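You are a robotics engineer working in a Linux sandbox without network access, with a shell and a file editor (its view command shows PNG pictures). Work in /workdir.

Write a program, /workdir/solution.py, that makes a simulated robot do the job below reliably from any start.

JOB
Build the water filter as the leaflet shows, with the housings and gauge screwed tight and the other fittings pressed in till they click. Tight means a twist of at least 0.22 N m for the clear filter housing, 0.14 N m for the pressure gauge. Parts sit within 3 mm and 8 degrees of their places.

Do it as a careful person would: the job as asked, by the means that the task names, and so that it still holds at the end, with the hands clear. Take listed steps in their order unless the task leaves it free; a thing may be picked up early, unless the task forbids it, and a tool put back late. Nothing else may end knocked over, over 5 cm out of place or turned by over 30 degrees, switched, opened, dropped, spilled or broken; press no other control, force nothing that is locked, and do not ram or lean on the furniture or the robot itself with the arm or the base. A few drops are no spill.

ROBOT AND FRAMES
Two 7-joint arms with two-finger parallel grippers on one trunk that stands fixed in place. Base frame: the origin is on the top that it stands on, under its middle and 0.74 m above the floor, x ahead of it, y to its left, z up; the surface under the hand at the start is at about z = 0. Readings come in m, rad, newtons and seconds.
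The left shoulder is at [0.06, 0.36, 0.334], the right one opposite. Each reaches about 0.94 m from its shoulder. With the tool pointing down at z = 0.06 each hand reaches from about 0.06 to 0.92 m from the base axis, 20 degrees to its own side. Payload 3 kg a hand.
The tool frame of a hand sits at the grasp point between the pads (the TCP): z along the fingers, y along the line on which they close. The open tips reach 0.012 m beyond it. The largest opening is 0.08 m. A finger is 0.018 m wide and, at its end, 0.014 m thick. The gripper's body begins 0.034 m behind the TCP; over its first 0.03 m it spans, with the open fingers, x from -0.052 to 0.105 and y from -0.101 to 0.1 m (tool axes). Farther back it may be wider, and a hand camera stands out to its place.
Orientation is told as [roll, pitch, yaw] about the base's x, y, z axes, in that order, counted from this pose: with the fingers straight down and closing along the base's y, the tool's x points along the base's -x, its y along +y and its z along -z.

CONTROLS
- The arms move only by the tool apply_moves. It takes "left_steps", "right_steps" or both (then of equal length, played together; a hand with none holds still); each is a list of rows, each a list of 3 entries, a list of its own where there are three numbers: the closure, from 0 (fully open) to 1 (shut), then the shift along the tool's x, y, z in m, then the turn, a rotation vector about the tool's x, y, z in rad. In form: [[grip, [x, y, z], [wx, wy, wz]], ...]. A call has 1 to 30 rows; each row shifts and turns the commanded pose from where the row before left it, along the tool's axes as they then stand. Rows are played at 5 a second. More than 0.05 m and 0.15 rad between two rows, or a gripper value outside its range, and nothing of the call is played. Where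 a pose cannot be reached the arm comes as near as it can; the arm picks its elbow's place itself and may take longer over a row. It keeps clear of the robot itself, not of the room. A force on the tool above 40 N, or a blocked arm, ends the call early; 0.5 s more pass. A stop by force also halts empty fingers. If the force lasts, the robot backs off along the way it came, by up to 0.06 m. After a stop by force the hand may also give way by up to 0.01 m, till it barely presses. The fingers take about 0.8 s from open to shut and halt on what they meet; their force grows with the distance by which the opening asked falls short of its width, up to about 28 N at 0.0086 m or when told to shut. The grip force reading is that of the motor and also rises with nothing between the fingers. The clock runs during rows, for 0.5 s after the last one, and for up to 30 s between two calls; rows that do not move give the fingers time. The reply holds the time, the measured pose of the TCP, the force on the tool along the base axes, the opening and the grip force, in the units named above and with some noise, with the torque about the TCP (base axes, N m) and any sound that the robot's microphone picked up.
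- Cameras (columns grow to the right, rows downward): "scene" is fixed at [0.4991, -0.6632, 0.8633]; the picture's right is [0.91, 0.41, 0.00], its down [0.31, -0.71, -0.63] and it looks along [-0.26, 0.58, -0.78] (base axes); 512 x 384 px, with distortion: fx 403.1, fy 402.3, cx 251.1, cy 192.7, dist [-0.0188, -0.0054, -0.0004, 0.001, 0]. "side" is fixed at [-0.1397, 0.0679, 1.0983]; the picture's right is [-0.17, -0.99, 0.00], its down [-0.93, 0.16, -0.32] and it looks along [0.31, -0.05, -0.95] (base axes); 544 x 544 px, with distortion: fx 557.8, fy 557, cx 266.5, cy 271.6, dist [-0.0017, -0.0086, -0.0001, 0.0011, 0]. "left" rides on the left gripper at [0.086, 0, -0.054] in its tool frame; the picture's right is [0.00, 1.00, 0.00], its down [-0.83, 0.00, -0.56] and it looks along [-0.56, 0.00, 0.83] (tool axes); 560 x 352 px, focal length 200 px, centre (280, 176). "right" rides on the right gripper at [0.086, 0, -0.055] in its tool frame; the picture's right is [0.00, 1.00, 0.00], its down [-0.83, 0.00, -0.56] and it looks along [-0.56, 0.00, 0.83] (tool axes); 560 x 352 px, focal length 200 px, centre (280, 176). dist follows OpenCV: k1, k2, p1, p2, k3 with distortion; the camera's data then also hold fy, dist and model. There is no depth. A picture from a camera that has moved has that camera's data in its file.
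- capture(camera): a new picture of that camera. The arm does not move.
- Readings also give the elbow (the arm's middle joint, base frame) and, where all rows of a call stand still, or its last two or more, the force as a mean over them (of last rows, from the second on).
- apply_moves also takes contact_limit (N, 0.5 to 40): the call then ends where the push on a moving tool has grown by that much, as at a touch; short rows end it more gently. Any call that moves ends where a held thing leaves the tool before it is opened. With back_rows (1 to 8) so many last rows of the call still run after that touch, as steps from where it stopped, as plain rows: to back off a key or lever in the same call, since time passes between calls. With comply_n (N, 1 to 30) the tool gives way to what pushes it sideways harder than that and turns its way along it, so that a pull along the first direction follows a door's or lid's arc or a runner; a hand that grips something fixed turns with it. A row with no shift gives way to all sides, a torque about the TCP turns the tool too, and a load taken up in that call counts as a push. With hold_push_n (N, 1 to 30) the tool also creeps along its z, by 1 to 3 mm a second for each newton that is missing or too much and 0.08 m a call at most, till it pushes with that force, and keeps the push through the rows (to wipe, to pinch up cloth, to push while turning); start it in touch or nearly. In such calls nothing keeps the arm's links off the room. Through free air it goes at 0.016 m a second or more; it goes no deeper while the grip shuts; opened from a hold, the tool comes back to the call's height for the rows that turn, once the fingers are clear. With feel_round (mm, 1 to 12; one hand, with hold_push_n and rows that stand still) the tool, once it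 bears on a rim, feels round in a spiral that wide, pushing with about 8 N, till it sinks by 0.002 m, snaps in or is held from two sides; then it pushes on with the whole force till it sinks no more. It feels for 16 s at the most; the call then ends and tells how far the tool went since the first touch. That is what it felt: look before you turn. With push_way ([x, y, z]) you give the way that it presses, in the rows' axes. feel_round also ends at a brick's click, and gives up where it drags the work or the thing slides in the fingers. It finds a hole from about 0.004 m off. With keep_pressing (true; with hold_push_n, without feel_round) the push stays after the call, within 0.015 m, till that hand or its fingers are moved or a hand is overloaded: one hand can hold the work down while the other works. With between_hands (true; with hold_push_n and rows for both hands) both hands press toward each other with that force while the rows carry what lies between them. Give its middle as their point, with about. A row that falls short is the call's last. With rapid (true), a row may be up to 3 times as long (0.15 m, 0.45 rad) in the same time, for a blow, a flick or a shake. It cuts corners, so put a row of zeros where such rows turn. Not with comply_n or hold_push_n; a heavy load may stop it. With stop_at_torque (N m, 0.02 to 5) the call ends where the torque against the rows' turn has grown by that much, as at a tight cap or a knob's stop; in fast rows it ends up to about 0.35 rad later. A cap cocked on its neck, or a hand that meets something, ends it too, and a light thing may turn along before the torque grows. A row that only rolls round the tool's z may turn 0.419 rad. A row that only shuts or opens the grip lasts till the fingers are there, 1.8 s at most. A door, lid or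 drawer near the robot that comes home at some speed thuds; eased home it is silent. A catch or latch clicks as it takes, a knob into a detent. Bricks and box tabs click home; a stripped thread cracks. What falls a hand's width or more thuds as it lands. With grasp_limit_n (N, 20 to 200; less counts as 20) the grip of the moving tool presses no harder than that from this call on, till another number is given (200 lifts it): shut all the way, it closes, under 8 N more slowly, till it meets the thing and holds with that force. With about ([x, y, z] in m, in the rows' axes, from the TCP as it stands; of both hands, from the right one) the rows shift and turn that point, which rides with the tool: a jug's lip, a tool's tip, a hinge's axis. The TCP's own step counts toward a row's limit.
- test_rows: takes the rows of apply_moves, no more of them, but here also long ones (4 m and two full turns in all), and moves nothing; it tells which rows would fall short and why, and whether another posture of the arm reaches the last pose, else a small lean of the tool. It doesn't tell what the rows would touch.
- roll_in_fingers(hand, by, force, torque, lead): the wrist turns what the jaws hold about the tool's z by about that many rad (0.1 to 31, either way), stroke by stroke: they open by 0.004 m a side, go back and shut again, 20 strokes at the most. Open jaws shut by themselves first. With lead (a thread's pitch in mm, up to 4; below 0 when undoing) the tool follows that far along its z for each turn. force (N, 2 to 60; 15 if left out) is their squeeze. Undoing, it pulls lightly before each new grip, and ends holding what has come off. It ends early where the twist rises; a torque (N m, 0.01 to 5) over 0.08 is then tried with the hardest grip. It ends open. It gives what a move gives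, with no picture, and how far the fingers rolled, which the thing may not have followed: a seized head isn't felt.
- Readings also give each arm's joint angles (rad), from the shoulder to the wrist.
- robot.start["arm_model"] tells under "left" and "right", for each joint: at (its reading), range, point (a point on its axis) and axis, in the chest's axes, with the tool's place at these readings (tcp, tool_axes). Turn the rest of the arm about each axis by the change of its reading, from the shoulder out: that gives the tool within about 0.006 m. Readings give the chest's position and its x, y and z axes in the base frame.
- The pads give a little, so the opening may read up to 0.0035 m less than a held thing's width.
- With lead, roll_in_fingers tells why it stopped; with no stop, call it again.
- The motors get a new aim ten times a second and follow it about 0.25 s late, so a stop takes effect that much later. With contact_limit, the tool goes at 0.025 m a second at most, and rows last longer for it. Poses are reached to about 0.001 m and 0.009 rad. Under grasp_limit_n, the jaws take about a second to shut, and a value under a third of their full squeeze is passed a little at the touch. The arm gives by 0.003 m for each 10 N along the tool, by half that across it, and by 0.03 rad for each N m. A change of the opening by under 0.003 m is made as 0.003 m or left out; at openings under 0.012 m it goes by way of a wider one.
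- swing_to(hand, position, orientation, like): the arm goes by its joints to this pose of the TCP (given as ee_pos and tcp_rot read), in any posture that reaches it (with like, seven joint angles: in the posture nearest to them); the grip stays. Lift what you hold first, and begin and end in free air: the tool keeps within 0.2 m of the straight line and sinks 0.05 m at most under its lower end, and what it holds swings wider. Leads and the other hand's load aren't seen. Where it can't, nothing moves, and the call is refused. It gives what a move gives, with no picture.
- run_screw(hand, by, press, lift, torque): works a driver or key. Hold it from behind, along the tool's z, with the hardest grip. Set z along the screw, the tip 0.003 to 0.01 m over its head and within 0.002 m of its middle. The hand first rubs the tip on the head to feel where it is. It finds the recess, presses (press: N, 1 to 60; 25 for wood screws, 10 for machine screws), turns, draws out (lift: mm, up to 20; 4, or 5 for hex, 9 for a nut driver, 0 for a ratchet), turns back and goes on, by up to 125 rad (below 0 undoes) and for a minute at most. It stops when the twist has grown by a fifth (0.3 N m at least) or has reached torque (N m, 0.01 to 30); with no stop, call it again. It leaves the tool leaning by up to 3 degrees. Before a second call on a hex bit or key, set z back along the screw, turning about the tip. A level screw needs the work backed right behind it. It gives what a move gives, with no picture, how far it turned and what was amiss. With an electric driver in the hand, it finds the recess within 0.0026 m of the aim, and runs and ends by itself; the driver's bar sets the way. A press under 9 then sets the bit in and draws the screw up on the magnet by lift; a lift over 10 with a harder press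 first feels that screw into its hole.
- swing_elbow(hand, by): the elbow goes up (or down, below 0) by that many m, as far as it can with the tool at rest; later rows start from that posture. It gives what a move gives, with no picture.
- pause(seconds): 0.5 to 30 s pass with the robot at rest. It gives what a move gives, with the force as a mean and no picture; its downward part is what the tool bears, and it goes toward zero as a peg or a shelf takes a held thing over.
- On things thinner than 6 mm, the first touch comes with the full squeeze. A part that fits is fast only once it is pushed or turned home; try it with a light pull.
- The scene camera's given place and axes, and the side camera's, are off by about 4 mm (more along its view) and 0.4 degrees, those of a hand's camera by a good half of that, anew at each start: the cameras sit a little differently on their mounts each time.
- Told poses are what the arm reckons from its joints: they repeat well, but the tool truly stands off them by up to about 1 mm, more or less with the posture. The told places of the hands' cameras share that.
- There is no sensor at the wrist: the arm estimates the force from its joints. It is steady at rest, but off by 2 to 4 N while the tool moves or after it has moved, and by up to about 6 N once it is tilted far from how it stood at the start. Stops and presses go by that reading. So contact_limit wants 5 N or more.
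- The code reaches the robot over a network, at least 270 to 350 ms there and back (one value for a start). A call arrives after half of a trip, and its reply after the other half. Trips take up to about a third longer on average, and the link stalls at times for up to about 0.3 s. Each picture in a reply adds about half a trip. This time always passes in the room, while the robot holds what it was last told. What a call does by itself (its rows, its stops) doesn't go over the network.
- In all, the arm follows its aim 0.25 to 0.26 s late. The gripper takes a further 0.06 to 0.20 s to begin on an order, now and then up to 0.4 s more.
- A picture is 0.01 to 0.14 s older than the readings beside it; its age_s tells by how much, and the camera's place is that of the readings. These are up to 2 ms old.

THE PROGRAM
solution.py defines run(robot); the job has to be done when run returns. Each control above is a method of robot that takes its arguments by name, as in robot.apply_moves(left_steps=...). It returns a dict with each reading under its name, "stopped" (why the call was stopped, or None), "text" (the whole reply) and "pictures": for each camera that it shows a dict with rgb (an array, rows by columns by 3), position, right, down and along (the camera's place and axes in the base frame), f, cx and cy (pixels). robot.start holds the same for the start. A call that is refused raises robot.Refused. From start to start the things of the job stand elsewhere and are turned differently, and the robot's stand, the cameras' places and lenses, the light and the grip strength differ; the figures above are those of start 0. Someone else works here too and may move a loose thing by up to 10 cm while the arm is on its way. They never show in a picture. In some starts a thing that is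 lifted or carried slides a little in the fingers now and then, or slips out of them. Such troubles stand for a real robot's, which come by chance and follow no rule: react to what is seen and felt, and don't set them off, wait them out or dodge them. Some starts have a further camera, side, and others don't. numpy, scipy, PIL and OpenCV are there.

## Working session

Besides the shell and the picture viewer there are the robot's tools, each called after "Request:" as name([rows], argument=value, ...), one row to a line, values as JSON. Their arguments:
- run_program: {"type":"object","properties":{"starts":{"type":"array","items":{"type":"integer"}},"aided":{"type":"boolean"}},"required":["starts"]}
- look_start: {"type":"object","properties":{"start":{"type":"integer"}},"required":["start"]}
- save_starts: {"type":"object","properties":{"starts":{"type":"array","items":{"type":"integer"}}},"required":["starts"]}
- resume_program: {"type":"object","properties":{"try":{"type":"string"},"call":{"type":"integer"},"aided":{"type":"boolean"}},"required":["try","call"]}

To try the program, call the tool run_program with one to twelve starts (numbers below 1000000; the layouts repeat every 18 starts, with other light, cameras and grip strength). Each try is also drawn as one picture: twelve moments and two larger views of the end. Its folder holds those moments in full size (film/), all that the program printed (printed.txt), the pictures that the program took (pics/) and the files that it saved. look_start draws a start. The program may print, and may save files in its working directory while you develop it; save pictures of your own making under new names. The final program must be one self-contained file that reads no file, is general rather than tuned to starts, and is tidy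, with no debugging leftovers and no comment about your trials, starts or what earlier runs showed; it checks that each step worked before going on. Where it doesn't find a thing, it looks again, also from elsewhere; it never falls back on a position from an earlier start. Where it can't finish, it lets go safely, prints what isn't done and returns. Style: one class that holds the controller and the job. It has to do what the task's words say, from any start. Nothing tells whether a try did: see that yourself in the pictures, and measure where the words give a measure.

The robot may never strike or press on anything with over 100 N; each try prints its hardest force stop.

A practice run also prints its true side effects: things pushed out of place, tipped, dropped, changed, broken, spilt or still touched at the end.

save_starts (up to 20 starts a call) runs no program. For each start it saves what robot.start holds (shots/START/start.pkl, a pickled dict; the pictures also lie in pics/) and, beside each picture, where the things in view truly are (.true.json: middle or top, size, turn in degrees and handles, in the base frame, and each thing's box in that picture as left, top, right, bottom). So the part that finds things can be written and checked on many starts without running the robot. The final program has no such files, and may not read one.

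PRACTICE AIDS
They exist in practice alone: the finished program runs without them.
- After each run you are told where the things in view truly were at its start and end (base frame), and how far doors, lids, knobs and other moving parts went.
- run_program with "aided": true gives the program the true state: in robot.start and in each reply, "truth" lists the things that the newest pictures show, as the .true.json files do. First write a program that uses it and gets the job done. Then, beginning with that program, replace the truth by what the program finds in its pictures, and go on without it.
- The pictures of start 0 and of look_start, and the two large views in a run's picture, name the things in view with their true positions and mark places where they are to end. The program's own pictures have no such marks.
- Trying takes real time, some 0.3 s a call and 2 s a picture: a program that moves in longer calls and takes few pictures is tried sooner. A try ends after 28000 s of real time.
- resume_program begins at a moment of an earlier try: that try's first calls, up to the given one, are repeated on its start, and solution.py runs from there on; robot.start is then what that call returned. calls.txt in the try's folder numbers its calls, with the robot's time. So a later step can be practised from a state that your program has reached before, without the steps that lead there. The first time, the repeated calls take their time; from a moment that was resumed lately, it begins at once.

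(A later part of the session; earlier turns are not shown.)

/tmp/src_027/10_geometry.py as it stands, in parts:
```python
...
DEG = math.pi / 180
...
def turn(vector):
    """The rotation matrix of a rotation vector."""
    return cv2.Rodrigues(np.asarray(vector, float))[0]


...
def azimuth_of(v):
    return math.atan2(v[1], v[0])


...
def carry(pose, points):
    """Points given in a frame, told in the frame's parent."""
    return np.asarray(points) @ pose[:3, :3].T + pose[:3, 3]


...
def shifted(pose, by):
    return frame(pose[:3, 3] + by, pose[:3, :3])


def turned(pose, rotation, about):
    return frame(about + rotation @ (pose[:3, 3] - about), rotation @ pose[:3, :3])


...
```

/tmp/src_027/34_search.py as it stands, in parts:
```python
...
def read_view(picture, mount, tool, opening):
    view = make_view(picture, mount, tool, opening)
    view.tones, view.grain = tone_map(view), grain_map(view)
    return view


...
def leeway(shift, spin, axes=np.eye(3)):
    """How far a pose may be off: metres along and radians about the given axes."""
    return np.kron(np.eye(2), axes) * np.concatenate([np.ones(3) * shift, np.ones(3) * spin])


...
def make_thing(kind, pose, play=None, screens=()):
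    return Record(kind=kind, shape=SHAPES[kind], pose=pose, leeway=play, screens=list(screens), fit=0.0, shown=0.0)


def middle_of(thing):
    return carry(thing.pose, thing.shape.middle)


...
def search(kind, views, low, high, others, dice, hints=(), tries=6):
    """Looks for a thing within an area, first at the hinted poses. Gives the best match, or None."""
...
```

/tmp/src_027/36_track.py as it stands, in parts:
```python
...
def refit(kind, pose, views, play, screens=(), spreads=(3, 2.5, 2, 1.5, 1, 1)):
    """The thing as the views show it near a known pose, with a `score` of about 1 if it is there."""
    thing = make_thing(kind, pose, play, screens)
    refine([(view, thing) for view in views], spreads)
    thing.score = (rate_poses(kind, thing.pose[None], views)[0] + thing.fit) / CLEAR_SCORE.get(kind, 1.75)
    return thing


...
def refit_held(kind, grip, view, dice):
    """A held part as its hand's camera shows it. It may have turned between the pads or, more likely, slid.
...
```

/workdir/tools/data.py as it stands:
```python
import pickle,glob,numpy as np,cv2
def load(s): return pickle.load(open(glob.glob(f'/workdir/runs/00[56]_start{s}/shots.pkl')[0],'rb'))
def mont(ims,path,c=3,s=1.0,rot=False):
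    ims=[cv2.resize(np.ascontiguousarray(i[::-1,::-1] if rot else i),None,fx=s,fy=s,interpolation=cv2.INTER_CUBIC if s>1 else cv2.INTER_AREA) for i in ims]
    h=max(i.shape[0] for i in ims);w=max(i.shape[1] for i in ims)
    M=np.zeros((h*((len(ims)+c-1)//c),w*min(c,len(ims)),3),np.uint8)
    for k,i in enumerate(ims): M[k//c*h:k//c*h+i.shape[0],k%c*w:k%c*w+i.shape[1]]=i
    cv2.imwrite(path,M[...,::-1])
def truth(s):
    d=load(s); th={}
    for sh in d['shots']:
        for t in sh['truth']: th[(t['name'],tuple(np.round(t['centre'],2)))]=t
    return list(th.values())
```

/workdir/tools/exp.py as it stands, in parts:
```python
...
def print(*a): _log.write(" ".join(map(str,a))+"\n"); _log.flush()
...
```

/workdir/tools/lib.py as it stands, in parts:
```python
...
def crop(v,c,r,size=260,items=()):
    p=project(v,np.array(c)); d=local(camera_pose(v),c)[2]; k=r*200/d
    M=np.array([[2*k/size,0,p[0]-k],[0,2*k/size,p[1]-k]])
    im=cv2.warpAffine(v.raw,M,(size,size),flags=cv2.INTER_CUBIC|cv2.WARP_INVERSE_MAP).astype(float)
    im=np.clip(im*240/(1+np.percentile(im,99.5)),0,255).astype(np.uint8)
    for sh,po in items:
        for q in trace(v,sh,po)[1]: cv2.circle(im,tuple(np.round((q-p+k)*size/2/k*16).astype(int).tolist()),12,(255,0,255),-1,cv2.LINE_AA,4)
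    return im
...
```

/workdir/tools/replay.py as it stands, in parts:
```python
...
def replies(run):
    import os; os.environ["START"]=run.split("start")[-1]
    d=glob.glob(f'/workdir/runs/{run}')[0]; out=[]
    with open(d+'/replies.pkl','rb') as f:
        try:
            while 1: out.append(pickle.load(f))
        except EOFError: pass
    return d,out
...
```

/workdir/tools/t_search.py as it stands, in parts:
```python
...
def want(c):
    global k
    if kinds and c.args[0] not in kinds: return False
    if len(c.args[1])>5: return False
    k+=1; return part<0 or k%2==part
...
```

```bash
cd /workdir; cat tools/callset.py tools/ts.sh tools/lib.py; ls /tmp/*.pkl | head -30; ls runs/*/replies.pkl | wc -l; ls runs/*/log.txt | wc -l; df -h /workdir /tmp | cat; sed -n 80,100p src/34_search.py; grep -n "def refine" -A62 src/34_search.py
```

```text
"""callset.py RUN...: stores args of refit_ring/refit_held/refit_near/search calls in RUN/callset.pkl; calls(glob,name) yields them with views rebuilt"""
import sys,os
from replay import *
NAMES=('refit_ring','refit_held','refit_near','search')
def extract(run):
    d,R=replies(run); G={'__name__':'sol'}; exec(compile(open(d+'/solution.py').read(),d+'/solution.py','exec'),G); D=G['_D']; out=[]
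    rv=G['read_view']
    def rv2(*a): v=rv(*a); v.call=D.calls; return v
    G['read_view']=rv2
    def lite(a):
        if isinstance(a,list): return [lite(x) for x in a]
        if hasattr(a,'told'): return ('view',a.call,a.mount.error,a.tool,a.opening)
        if hasattr(a,'shape') and hasattr(a,'kind'): return ('thing',a.kind,a.pose)
        return a
    def hook(name):
        f=G[name]
        def g(*a):
            c=dict(name=name,run=run,call=D.calls,args=[lite(x) for x in a],truth=D.truth,by=sys._getframe(1).f_code.co_name); r=f(*a)
            if D.calls>28: out.append(c)
            return r
        G[name]=g
    for n in NAMES:
        if n in G: hook(n)
    try: G['run'](Fake(R,int(os.environ.get('UPTO',1e9))),False)
    except Done as e: pass
    pickle.dump(out,open(d+'/callset.pkl','wb'))
def calls(glb,name,want=lambda c:1):
    from lib import read_view,Record,make_thing
    for f in sorted(glob.glob(f'/workdir/runs/{glb}/callset.pkl')):
        R=None
        for c in pickle.load(open(f,'rb')):
            c=Record(**c)
            if c.name!=name or not want(c): continue
            R=R or replies(c.run)[1]
            def full(a):
                if isinstance(a,list): return [full(x) for x in a]
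                if isinstance(a,tuple) and len(a) and isinstance(a[0],str):
                    if a[0]=='thing': return make_thing(*a[1:])
                    p=list(dec(R[a[1]][2])['pictures'].values())[0]; v=read_view(p,Record(error=a[2],doubt=3),a[3],a[4]); v.raw=p['rgb']; return v
                return a
            c.args=[full(a) for a in c.args]; yield c
if __name__=='__main__':
    for r in sys.argv[1:]: extract(r)
#!/bin/bash
cd /workdir/tools; export OMP_NUM_THREADS=1
(PART=0 python t_search.py "$@" > /tmp/ts0.txt 2>&1 & PART=1 python t_search.py "$@" > /tmp/ts1.txt 2>&1; wait); sort -k4,4 -k1,1 -k2,2n -k3,3n /tmp/ts0.txt /tmp/ts1.txt
import glob as _g
for _f in sorted(_g.glob('/workdir/src/[1-5]*.py')): exec(compile(open(_f).read(),_f,'exec'))
from data import *
def tool_of(read,h): return frame(read[h+'_ee_pos'],Rotation.from_euler('xyz',read[h+'_tcp_rot']).as_matrix()@DOWN)
def new_mount(): return Record(error=np.eye(4),doubt=8,white=np.ones(3))
def views_of(shots,mounts=None):
    mounts=mounts or {h:new_mount() for h in ('left','right')}
    out=[]
    for s in shots:
        v=make_view(s['pic'],mounts[s['h']],tool_of(s['read'],s['h']),s['read'][s['h']+'_opening']); v.raw=s['pic']['rgb']; v.h=s['h']; v.truth=s.get('truth'); out.append(v)
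    return out
def draw(view,items,scale=3,box=None,gain=None,col=(255,255,0)):
    P=[trace(view,sh,po)[1] for sh,po in items]
    if box is None:
        A=np.vstack(P)
        if not len(A): return np.zeros((8,8,3),np.uint8)
        box=[max(0,int(A[:,0].min()-8)),max(0,int(A[:,1].min()-8)),int(A[:,0].max()+9),int(A[:,1].max()+9)]
    im=view.raw[box[1]:box[3],box[0]:box[2]].astype(np.float32)
    if scale>50: scale=scale/max(im.shape[:2])
    im=np.clip(im*(gain or 240/np.percentile(im,99.5)),0,255).astype(np.uint8)
    im=cv2.resize(im,None,fx=scale,fy=scale,interpolation=cv2.INTER_CUBIC)
    for p in np.vstack(P) if P else []:
        cv2.circle(im,tuple(np.round(((p-box[:2]+0.5)*scale-0.5)*16).astype(int).tolist()),10,col,-1,cv2.LINE_AA,4)
    return im
def cal_views(s):
    c=pickle.load(open('/workdir/view/cal.pkl','rb'))[s]
    m={h:new_mount() for h in ('left','right')}
    for h in m: m[h].error=c[h]; m[h].doubt=3
    return views_of(load(s)['shots'],m),c['base']
PAL=dict(wood=(120,80,30),white=(255,255,255),cream=(255,255,120),clear=(120,230,255),grey=(110,110,110),black=(0,0,0),azure=(70,100,160),blue=(0,0,255),red=(255,0,0),orange=(255,140,0),green=(0,220,0))
def labels(v):
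    T=dict(TONE_TABLE); T['black']=T['black']-0.7*T['grey']
    rest=1-sum(T[n] for n in PAL)
    L=sum(T[n][:,None]*np.array(c) for n,c in PAL.items())+rest[:,None]*np.array((200,0,200))
    return L.clip(0,255).astype(np.uint8)[v.tones]
DECKPTS=np.array([(x,y,34) for x in (-125,-43,43,125) for y in (-15,10,55)])*MM
def col_views(s):
    W,B=cal_views(s)
    for V in (W[:6],W[6:]):
        for v in V: v.tones=tone_map(v); v.grain=grain_map(v)
    return W,B
def crop(v,c,r,size=260,items=()):
    p=project(v,np.array(c)); d=local(camera_pose(v),c)[2]; k=r*200/d
    M=np.array([[2*k/size,0,p[0]-k],[0,2*k/size,p[1]-k]])
    im=cv2.warpAffine(v.raw,M,(size,size),flags=cv2.INTER_CUBIC|cv2.WARP_INVERSE_MAP).astype(float)
    im=np.clip(im*240/(1+np.percentile(im,99.5)),0,255).astype(np.uint8)
    for sh,po in items:
        for q in trace(v,sh,po)[1]: cv2.circle(im,tuple(np.round((q-p+k)*size/2/k*16).astype(int).tolist()),12,(255,0,255),-1,cv2.LINE_AA,4)
    return im
BASE=SHAPES['base']
/tmp/cols.pkl
/tmp/h0.pkl
/tmp/h1.pkl
/tmp/h2.pkl
/tmp/snap_019_start0_95.pkl
/tmp/snap_019_start10_284.pkl
/tmp/snap_019_start10_286.pkl
/tmp/snap_019_start10_359.pkl
/tmp/snap_019_start11_303.pkl
/tmp/snap_019_start11_492.pkl
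/tmp/snap_019_start11_496.pkl
/tmp/snap_020_start100_98.pkl
/tmp/snap_020_start103_70.pkl
/tmp/snap_020_start90_108.pkl
/tmp/snap_020_start90_83.pkl
/tmp/snap_020_start92_274.pkl
/tmp/snap_021_start108_101.pkl
/tmp/snap_021_start108_102.pkl
/tmp/snap_023_start108_566.pkl
/tmp/snap_023_start126_123.pkl
/tmp/snap_024_start149_168.pkl
/tmp/snap_024_start158_139.pkl
/tmp/snap_025_start172_461.pkl
/tmp/snap_025_start174_665.pkl
/tmp/snap_025_start176_526.pkl
/tmp/snap_025_start177_437.pkl
/tmp/world1.pkl
96
128
Filesystem      Size  Used Avail Use% Mounted on
/dev/vda        252G  9.0G   73G  12% /
/dev/vda        252G  9.0G   73G  12% /
        grain = view.grain.reshape(-1, 2)[index]
        along = (grain[..., 0] * (dx * dx - dy * dy) + grain[..., 1] * 2 * dx * dy) / run ** 2
        run[:, :len(probe.rims)] *= probe.open_to[np.argmax((eyes - shape.middle) @ probe.ways.T, 1)]

        nearness = 1 / np.linalg.norm(eyes - shape.middle, axis=1).clip(0.15) ** 2
        run /= run.sum(1, keepdims=True)
        total += nearness * (0.5 * np.sum(shown * match, 1) + np.sum(run * along, 1))
        weight += nearness * (0.1 + 0.9 * np.maximum(shown.sum(1), 0.9 * np.sum(run * view.free.ravel()[index], 1)))
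    return total / weight


def floor_under(points, things):
    """The height of the base's deck for points over it, else that of the table."""
    bases = [thing for thing in things if thing.kind == "base"]
    return DECK * MM * (room_round(bases, points * (1, 1, 0) + 0.02 * Z, 0.005) < 0.005)


def twins_of(kind, things):
    """The middles of the known things that could be taken for one of this kind."""
    return [middle_of(thing) for thing in things if thing.kind == kind or {thing.kind, kind} == set(SOCKETS)]

245:def refine(sightings, spreads=(2.5, 2, 1.5, 1, 1), mounts=()):
246-    """Moves things, and camera mounts, within their leeway till their outlines lie on the pictures' edges.
247-
248-    A sighting is a view and a thing with shape, pose, leeway and screens. Each thing is also given
249-    `fit`, the share of its outline that lies on an edge, and `shown`, the length of that outline.
250-    """
251-    things = list({id(thing): thing for _, thing in sightings}.values())
252-    columns = {id(item): 6 * k + np.arange(6) for k, item in enumerate(things + list(mounts))}
253-    moved = np.zeros(6 * len(columns))
254-    for spread in spreads:
255-        stiffness, pull = np.eye(len(moved)), -moved
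256-        for thing in things:
257-            thing.fit, thing.shown = 0.0, 1e-9
258-        for view, thing in sightings:
259-            points, pixels, normals = trace(view, thing.shape, thing.pose, thing.screens)
260-            if len(points) < 4:
261-                continue
262-            offsets, clear = find_edges(view, pixels, normals, spread)
263-            rates, camera = pixel_rates(view, points, normals), camera_pose(view)
264-            slopes = np.hstack([rates, np.cross(points - middle_of(thing), rates)]) @ thing.leeway
265-            index = columns[id(thing)]
266-            if id(view.mount) in columns:
267-                turning = np.cross(points - camera[:3, 3], rates)
268-                slopes = np.hstack([slopes, -np.hstack([rates, turning]) @ leeway(*MOUNT_DOUBT, camera[:3, :3])])
269-                index = np.concatenate([index, columns[id(view.mount)]])
270-            weights = clear / (1 + (offsets / (0.6 * spread)) ** 2) ** 2 / (0.5 + spread) ** 2
271-            weights *= min(1, 150 / len(points))
272-            stiffness[np.ix_(index, index)] += slopes.T @ (slopes * weights[:, None])
273-            pull[index] += slopes.T @ (weights * offsets)
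274-            zoom = np.linalg.norm(rates, axis=1) * MM
275-            thing.fit += np.sum(zoom * clear / (1 + (offsets / (0.8 + 0.3 * zoom)) ** 4))
276-            thing.shown += zoom.sum()
277-        step = np.linalg.solve(stiffness, pull)
278-        moved += step
279-        for thing in things:
280-            change = thing.leeway @ step[columns[id(thing)]]
281-            thing.pose = shifted(turned(thing.pose, turn(change[3:]), middle_of(thing)), change[:3])
282-            thing.fit /= thing.shown
283-        for mount in mounts:
284-            change = leeway(*MOUNT_DOUBT) @ step[columns[id(mount)]]
285-            mount.error = mount.error @ frame(change[:3], turn(change[3:]))
286-
287-
288-def make_thing(kind, pose, play=None, screens=()):
289-    return Record(kind=kind, shape=SHAPES[kind], pose=pose, leeway=play, screens=list(screens), fit=0.0, shown=0.0)
290-
291-
292-def middle_of(thing):
293-    return carry(thing.pose, thing.shape.middle)
294-
295-
296-def room_round(things, points, enough=0.03):
297-    """Distances from points to the nearest of the things, as far as they are under `enough`."""
298-    room = np.full(len(points), enough)
299-    for thing in things:
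300-        own = local(thing.pose, points)
301-        near = np.flatnonzero(np.all(np.abs(own - thing.shape.middle) < thing.shape.half + enough, 1))
302-        if len(near):
303-            room[near] = np.minimum(room[near], clearance(thing.shape, own[near]))
304-    return room
305-
306-
307-def best_views(views, place, count):
```

```bash
cd /workdir; cat > /tmp/a.py <<'E'
import glob,re,numpy as np
rows={'prior':[],'held':[],'fit approach':[]}
for f in sorted(glob.glob('/workdir/runs/0[12]*/log.txt')):
    for l in open(f):
        m=re.search(r'(prior|held|fit approach) elbow .*tilt ([\d.]+)/([\d.]+) yaw ([-\d.]+)/([-\d.]+)',l)
        if m and float(m[3])<25:
            e=(float(m[4])-float(m[5]))%360-180
            rows[m[1]].append((round(e,1),f.split('/')[3],l.split()[0]))
for k,r in rows.items():
    e=np.abs([x[0] for x in r]); print(k,len(r),np.percentile(e,[50,90,97,100]))
    print([x for x in r if abs(x[0])>3.5])
E
python /tmp/a.py
```

```text
prior 328 [ 1.8    5.2   10.919 13.8  ]
[(-4.5, '014_start25', '41'), (-4.8, '018_start13', '444'), (-3.9, '018_start13', '446'), (-4.2, '018_start13', '448'), (4.1, '018_start13', '477'), (4.1, '018_start13', '479'), (-4.2, '018_start13', '528'), (-3.9, '018_start13', '530'), (-5.8, '018_start13', '614'), (-4.6, '018_start13', '616'), (-4.0, '019_start10', '285'), (-4.1, '019_start11', '370'), (-5.0, '019_start11', '373'), (-4.8, '019_start11', '375'), (-11.1, '019_start17', '330'), (-11.1, '019_start17', '332'), (-11.0, '019_start17', '335'), (-11.0, '019_start17', '337'), (-10.9, '019_start17', '344'), (-11.9, '019_start17', '353'), (-4.4, '019_start17', '437'), (-5.4, '019_start5', '346'), (-4.1, '019_start5', '348'), (-4.0, '019_start5', '350'), (-4.0, '019_start6', '354'), (4.6, '020_start102', '309'), (5.2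, '020_start102', '311'), (-6.1, '020_start105', '294'), (-5.9, '020_start105', '296'), (-3.6, '020_start105', '311'), (-4.5, '020_start105', '313'), (-3.9, '020_start91', '323'), (-4.1, '020_start91', '325'), (-5.9, '021_start111', '292'), (-5.2, '021_start111', '294'), (-3.8, '021_start112', '296'), (-3.8, '021_start112', '298'), (3.7, '021_start114', '392'), (4.0, '021_start114', '394'), (-4.0, '021_start118', '274'), (-4.2, '021_start118', '276'), (-13.1, '021_start125', '346'), (-13.8, '021_start125', '348'), (11.4, '021_start125', '371'), (11.9, '021_start125', '373'), (12.0, '021_start125', '375'), (5.5, '021_start125', '389'), (6.0, '021_start125', '391'), (-4.0, '023_start108', '329'), (-5.1, '023_start139', '294'), (-3.9, '023_start139', '296'), (-5.8, '023_start141', '292'), (-4.9, '023_start141', '294'), (-5.4, '023_start141', '297'), (-5.1, '023_start141', '299'), (-5.3, '023_start141', '302'), (-5.3, '023_start141', '304'), (-3.7, '023_start141', '319'), (-3.9, '025_start164', '318'), (-4.1, '025_start164', '320'), (-4.1, '025_start167', '472'), (-3.7, '025_start167', '474'), (-5.4, '025_start172', '307'), (-4.6, '025_start172', '309'), (-5.0, '025_start172', '312'), (-4.6, '025_start172', '314'), (5.6, '026_start180', '190'), (5.6, '026_start180', '192'), (-3.9, '026_start181', '123'), (-4.1, '026_start181', '125'), (3.9, '026_start182', '124'), (4.5, '026_start182', '126'), (5.7, '026_start182', '220'), (6.2, '026_start182', '222'), (-6.0, '026_start183', '92'), (-5.2, '026_start183', '96'), (-5.1, '026_start184', '171'), (-5.2, '026_start184', '173'), (-4.1, '026_start185', '151'), (-4.8, '026_start185', '153'), (-4.2, '026_start185', '204'), (-4.4, '026_start185', '206'), (-4.1, '026_start189', '107'), (-4.3, '026_start189', '109'), (-6.8, '028_start197',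 '346'), (-7.3, '028_start197', '348'), (-3.7, '028_start204', '332')]
held 247 [ 0.8    3.38   5.962 14.2  ]
[(-6.0, '020_start105', '294'), (-5.5, '020_start105', '296'), (-3.9, '020_start91', '323'), (-4.1, '020_start91', '325'), (-12.3, '021_start125', '346'), (-14.2, '021_start125', '348'), (3.8, '021_start125', '371'), (8.1, '021_start125', '373'), (7.7, '021_start125', '375'), (-3.9, '023_start108', '329'), (-3.9, '023_start141', '292'), (-5.9, '023_start141', '299'), (-6.1, '023_start141', '302'), (-5.5, '023_start141', '304'), (-3.7, '025_start164', '318'), (-4.0, '025_start164', '320'), (4.3, '026_start182', '124'), (5.2, '026_start182', '126'), (4.4, '026_start182', '220'), (4.1, '026_start182', '222'), (-4.1, '026_start189', '107'), (-4.2, '026_start189', '109'), (-6.8, '028_start197', '346'), (-7.2, '028_start197', '348')]
fit approach 140 [0.7   3.4   6.766 7.3  ]
[(4.1, '019_start4', '335'), (-4.1, '020_start104', '336'), (-4.8, '020_start105', '303'), (7.1, '021_start125', '381'), (7.1, '021_start125', '381'), (6.8, '021_start125', '383'), (6.6, '021_start125', '383'), (-4.5, '023_start141', '311'), (4.8, '026_start182', '133'), (3.9, '026_start182', '135'), (-3.6, '026_start189', '117'), (-7.3, '028_start197', '354'), (-7.3, '028_start197', '356')]
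```

```bash
cd /workdir; ls runs/*/callset.pkl | wc -l; for d in runs/*/replies.pkl; do r=$(dirname $d); [ -f $r/callset.pkl ] || echo -n "$(basename $r) "; done; echo; cat tools/t_held.py; cat tools/t_held.sh; cat tools/heldset.py; ls runs/*/heldset.pkl | wc -l
```

```text
54
013_start1 013_start7 014_start1 014_start19 014_start25 014_start43 014_start7 021_start108 021_start110 021_start111 021_start112 021_start113 021_start114 021_start117 021_start118 021_start119 021_start125 025_start163 025_start164 025_start167 025_start169 025_start170 025_start172 025_start174 025_start176 025_start177 025_start178 026_start180 026_start182 026_start183 026_start185 026_start188 026_start189 028_start197 028_start200 028_start201 028_start202 028_start203 028_start204 028_start205 028_start206 028_start207 
"""offline test of refit_held variants (functions in /tmp/v.py): real cases and made-up slides"""
import sys
from lib import *
import heldset, lib
part=int(sys.argv[1]); kinds=sys.argv[2].split(',') if len(sys.argv)>2 else None
G=vars(lib); exec(open('/tmp/v.py').read(),G); out=[]
for i,c in enumerate(heldset.cases('0[12]*',kinds)):
    if i%2!=part or not c.true or c.n>4: continue
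    if c.kind in COLLARS and i%6>1: continue
    v=c.get(); sh=SHAPES[c.kind]; pose=c.tool@inverse(c.grip); dice=np.random.default_rng(i)
    true=np.array(c.true['centre'])-(pose[:3,:3]@np.array([1.7,0,3.3])*MM if c.kind=='spout' else 0)
    def err(P):
        t=angle_between(P[:3,2],Z)/DEG; dt=min(abs(t-c.true['tilt']),abs(180-t-c.true['tilt'])); e=(carry(P,sh.middle)-true)*1e3
        return [length(e[:2])+max(dt-0.5,0)*DEG*sh.reach*700,abs(e[2]),dt]
    for fake in (0,1):
        if fake and (c.kind=='ring' or c.n>1 or length(carry(pose,sh.middle)-true)>0.005): continue
        P=shifted(pose,fake*dice.uniform(0.005,0.01 if sh.reach<0.04 else 0.025)*Z); o=dict(run=c.run,call=c.call,kind='cart' if c.kind in COLLARS else c.kind,fake=fake,prior=err(P))
        for name,f in G['VARIANTS'].items(): t=f(c,P,v,dice); o[name]=err(t.pose)+[t.score]
        out.append(o)
pickle.dump(out,open(f'/tmp/h{part}.pkl','wb'))
cd /workdir/tools; export OMP_NUM_THREADS=1
python t_held.py 0 $1 & python t_held.py 1 $1; wait
python - <<'G'
import pickle,numpy as np
np.set_printoptions(suppress=True,precision=1,linewidth=200)
O=pickle.load(open('/tmp/h0.pkl','rb'))+pickle.load(open('/tmp/h1.pkl','rb')); V=list(O[0])[4:]
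for k in sorted({o['kind'] for o in O}):
  for fake in (0,1):
    A=[o for o in O if o['kind']==k and o['fake']==fake]
    if A: print(f'{k:8}{"slid" if fake else "    "}{len(A):4}',*[f"| {v} {np.percentile([o[v][0] for o in A],[50,90,100])} z{np.percentile([o[v][1] for o in A],90):.1f}" for v in V[fake:]])
G
"""heldset.py RUN...: stores every held look (with the grip as it was at the take) in RUN/held.pkl"""
import sys,os
from replay import *
def extract(run):
    d,R=replies(run); G={'__name__':'sol'}; exec(compile(open(d+'/solution.py').read(),d+'/solution.py','exec'),G); D=G['_D']; out=[]; S={}
    B=G['FilterBuilder']; take,insert,f=B.take,B.insert,G['refit_held']
    def take2(b,part,st):
        try: take(b,part,st)
        finally: S.update(grip=st.arm.grip and st.arm.grip.pose.copy(),was=part.pose.copy(),touched=0,n=0,at=D.calls)
    def insert2(*a): S['touched']+=1; return insert(*a)
    def g(kind,gr,v,*a):
        t=f(kind,gr,v,*a); S['n']+=1; pose=v.tool@G['inverse'](gr.first)
        mid=G['carry'](pose,G['SHAPES'][kind].middle)
        out.append(dict(S,G=dict(vars(gr)),run=run,call=D.calls,kind=kind,pose=pose,found=t.pose,err=v.mount.error,tool=v.tool,opening=v.opening,pic=list(R[D.calls][2]['pictures'].values())[0],
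            true=min([x for x in D.truth if kind in x['name']],key=lambda x:np.linalg.norm(x['centre']-mid),default=None)))
        return t
    B.take,B.insert,G['refit_held']=take2,insert2,g
    try: G['run'](Fake(R),False)
    except Done as e: print('diverged at',e,'of',len(R))
    pickle.dump(out,open(d+'/held.pkl','wb'))
def cases(glb,kinds=None):
    from lib import read_view,Record
    for f in sorted(glob.glob(f'/workdir/runs/{glb}/held.pkl')):
        for c in pickle.load(open(f,'rb')):
            if kinds and c['kind'] not in kinds: continue
            c=Record(**c); p={**c.pic,'rgb':cv2.imdecode(c.pic['rgb'],1)}
            c.get=lambda c=c,p=p: (lambda v: (setattr(v,'raw',p['rgb']),v)[1])(read_view(p,Record(error=c.err,doubt=3),c.tool,c.opening))
            yield c
if __name__=='__main__':
    for r in sys.argv[1:]: extract(r)
0ls: cannot access 'runs/*/heldset.pkl': No such file or directory
```

```bash
cd /workdir/tools; export OMP_NUM_THREADS=1; cat replay.py | head -40; (python callset.py 021_start125 021_start111 025_start164 026_start180 026_start183 026_start189 028_start202 > /tmp/c0.txt 2>&1 & python callset.py 028_start197 028_start204 025_start172 026_start182 026_start185 028_start205 > /tmp/c1.txt 2>&1; wait); tail -3 /tmp/c0.txt /tmp/c1.txt
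```

```text
"""replay.py RUN [src]: feeds a run's recorded replies to its solution (or to the current src); stops when calls differ"""
import sys,glob,pickle,cv2,numpy as np
class Done(BaseException): pass
def replies(run):
    import os; os.environ["START"]=run.split("start")[-1]
    d=glob.glob(f'/workdir/runs/{run}')[0]; out=[]
    with open(d+'/replies.pkl','rb') as f:
        try:
            while 1: out.append(pickle.load(f))
        except EOFError: pass
    return d,out
def dec(r): return {**r,'pictures':{c:{**p,'rgb':cv2.imdecode(p['rgb'],1)} for c,p in r['pictures'].items()}}
class Fake:
    class Refused(Exception): pass
    def __init__(s,R,upto=1e9): s.R=R; s.k=0; s.start=dec(R[0][2]); s.upto=upto
    def __getattr__(s,name):
        def call(**k):
            s.k+=1
            if s.k>=len(s.R) or s.k>s.upto or s.R[s.k][0]!=name: raise Done(s.k)
            r=s.R[s.k][2]
            if isinstance(r,str): raise s.Refused(r)
            return dec(r)
        return call
def replay(run,upto=1e9,current=False):
    d,R=replies(run); G={'__name__':'sol'}
    if current:
        for f in sorted(glob.glob('/workdir/src/[1-9]*.py')): exec(compile(open(f).read(),f,'exec'),G)
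    else: exec(compile(open(d+'/solution.py').read(),d+'/solution.py','exec'),G)
    try: G['run'](Fake(R,upto),False)
    except Done as e:
        tb=e.__traceback__; G['L']={}
        while tb: G['L'][tb.tb_frame.f_code.co_name]=tb.tb_frame.f_locals; tb=tb.tb_next
    return G
Still running in the background as job /tmp/bash_jobs.1000/78db3c1cb43a (pid 17952).
```

```bash
cd /workdir/tools; export OMP_NUM_THREADS=1; tail -n3 /tmp/c0.txt; tail -n3 /tmp/c1.txt; cat > /tmp/a.py <<'E'
from lib import *
import callset, glob, pickle
from replay import replies
out=[]
for f in sorted(glob.glob('/workdir/runs/*/callset.pkl')):
    R=None
    for c in pickle.load(open(f,'rb')):
        if c['name'] in('refit_held','refit_near') and c['args'][0]=='elbow':
            t=[x for x in c['truth'] if 'elbow' in x['name']]
            if not t: continue
            R=R or replies(c['run'])[1]
            vs=[c['args'][2]] if c['name']=='refit_held' else c['args'][2]
            c['pics']={v[1]:list(R[v[1]][2]['pictures'].values())[0] for v in vs}; c['true']=t[0]; del c['truth']
            out.append(c)
pickle.dump(out,open('/workdir/view/elbows.pkl','wb')); print(len(out), out[0]['true'])
import collections; print(collections.Counter((c['name'],len(c['args']),type(c['args'][1]).__name__) for c in out))
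E
python < /tmp/a.py
cat > elbows.py <<'E'
from lib import *
def cases(name,want=lambda c:1):
    for i,c in enumerate(pickle.load(open('/workdir/view/elbows.pkl','rb'))):
        c=Record(**c,i=i)
        if c.name!=name or not want(c): continue
        def full(a):
            if isinstance(a,list): return [full(x) for x in a]
            if isinstance(a,tuple) and len(a) and isinstance(a[0],str):
                if a[0]=='thing': return make_thing(*a[1:])
                p=c.pics[a[1]]; p={**p,'rgb':cv2.imdecode(p['rgb'],1)}; v=read_view(p,Record(error=a[2],doubt=3),a[3],a[4]); v.raw=p['rgb']; return v
            return a
        c.args=[full(a) for a in c.args]; yield c
def yaw_err(P,t): return (azimuth_of(P[:3,0])/DEG-t['yaw'])%360-180
def grid(ims,n,f='/tmp/p.png'):
    while len(ims)%n: ims.append(ims[0]*0)
    cv2.imwrite(f,np.vstack([np.hstack(ims[i:i+n]) for i in range(0,len(ims),n)])[...,::-1])
E
cat > /tmp/b.py <<'E'
from elbows import *
ims=[];E=[]
for c in cases('refit_held',lambda c:c.true['tilt']<25 and hasattr(c.args[1],'down')):
    t=refit_held(*c.args); e=yaw_err(t.pose,c.true); E.append(e)
    if abs(e)>3.5:
        v=c.args[2]; P=turned(t.pose,turn(-e*DEG*Z),middle_of(t)); P=shifted(P,np.array(c.true['centre'])-carry(P,t.shape.middle))
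        r=refit('elbow',P,[v],leeway(0.001,0.005))
        print(c.run,c.call,'%.1f s%.2f f%.2f | true s%.2f f%.2f'%(e,t.score,t.fit,r.score,r.fit), c.true['tilt'], 'op%.1f'%(v.opening*1000))
        if len(ims)<20 and (not ims or last!=(c.run,c.call-2)): ims+= [crop(v,middle_of(t),0.028,400,[(t.shape,p)]) for p in (t.pose,r.pose)]
        last=(c.run,c.call)
print(len(E),np.mean(E),np.percentile(np.abs(E),[50,90,97,100]))
grid(ims,4)
E
python < /tmp/b.py
```

```text
Not done: knob, spout (there is no way to get the knob to its place).
392 {'name': 'white inlet elbow', 'centre': [0.379, 0.343, 0.016], 'size': [0.037, 0.018, 0.039], 'yaw': -118.0, 'tilt': 90, 'foot_top_z': [0.006, 0.027]}
Counter({('refit_near', 5, 'ndarray'): 201, ('refit_held', 4, 'SimpleNamespace'): 145, ('refit_held', 5, 'ndarray'): 46})
023_start108 329 -3.7 s1.00 f0.63 | true s0.94 f0.60 3 op36.1
023_start108 331 -3.5 s1.03 f0.67 | true s0.96 f0.65 3 op36.1
023_start141 292 -5.2 s1.14 f0.67 | true s0.36 f0.19 1 op36.3
023_start141 294 -5.3 s0.96 f0.49 | true s0.99 f0.60 1 op36.3
023_start141 297 -5.9 s0.93 f0.50 | true s1.09 f0.72 1 op36.3
023_start141 299 -5.9 s0.97 f0.50 | true s1.02 f0.60 2 op36.3
023_start141 304 -5.6 s0.98 f0.54 | true s1.06 f0.65 3 op36.3
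025_start164 318 -3.8 s0.92 f0.68 | true s0.90 f0.67 0 op36.4
025_start164 320 -3.8 s0.82 f0.68 | true s0.73 f0.62 0 op36.4
026_start180 192 3.8 s1.23 f0.74 | true s1.25 f0.81 2 op36.1
026_start182 124 4.3 s0.94 f0.71 | true s0.83 f0.64 2 op35.9
026_start182 126 4.9 s0.77 f0.65 | true s0.61 f0.52 1 op35.9
026_start182 222 3.6 s0.79 f0.67 | true s0.81 f0.66 0 op36.5
026_start189 107 -4.1 s1.03 f0.69 | true s0.90 f0.57 1 op36.5
026_start189 109 -4.2 s0.83 f0.62 | true s0.78 f0.56 0 op36.5
028_start197 348 -7.2 s0.92 f0.61 | true s1.12 f0.73 6 op36.4
118 -0.588367405331841 [0.72631233 3.76380195 5.48390232 7.19430807]
```

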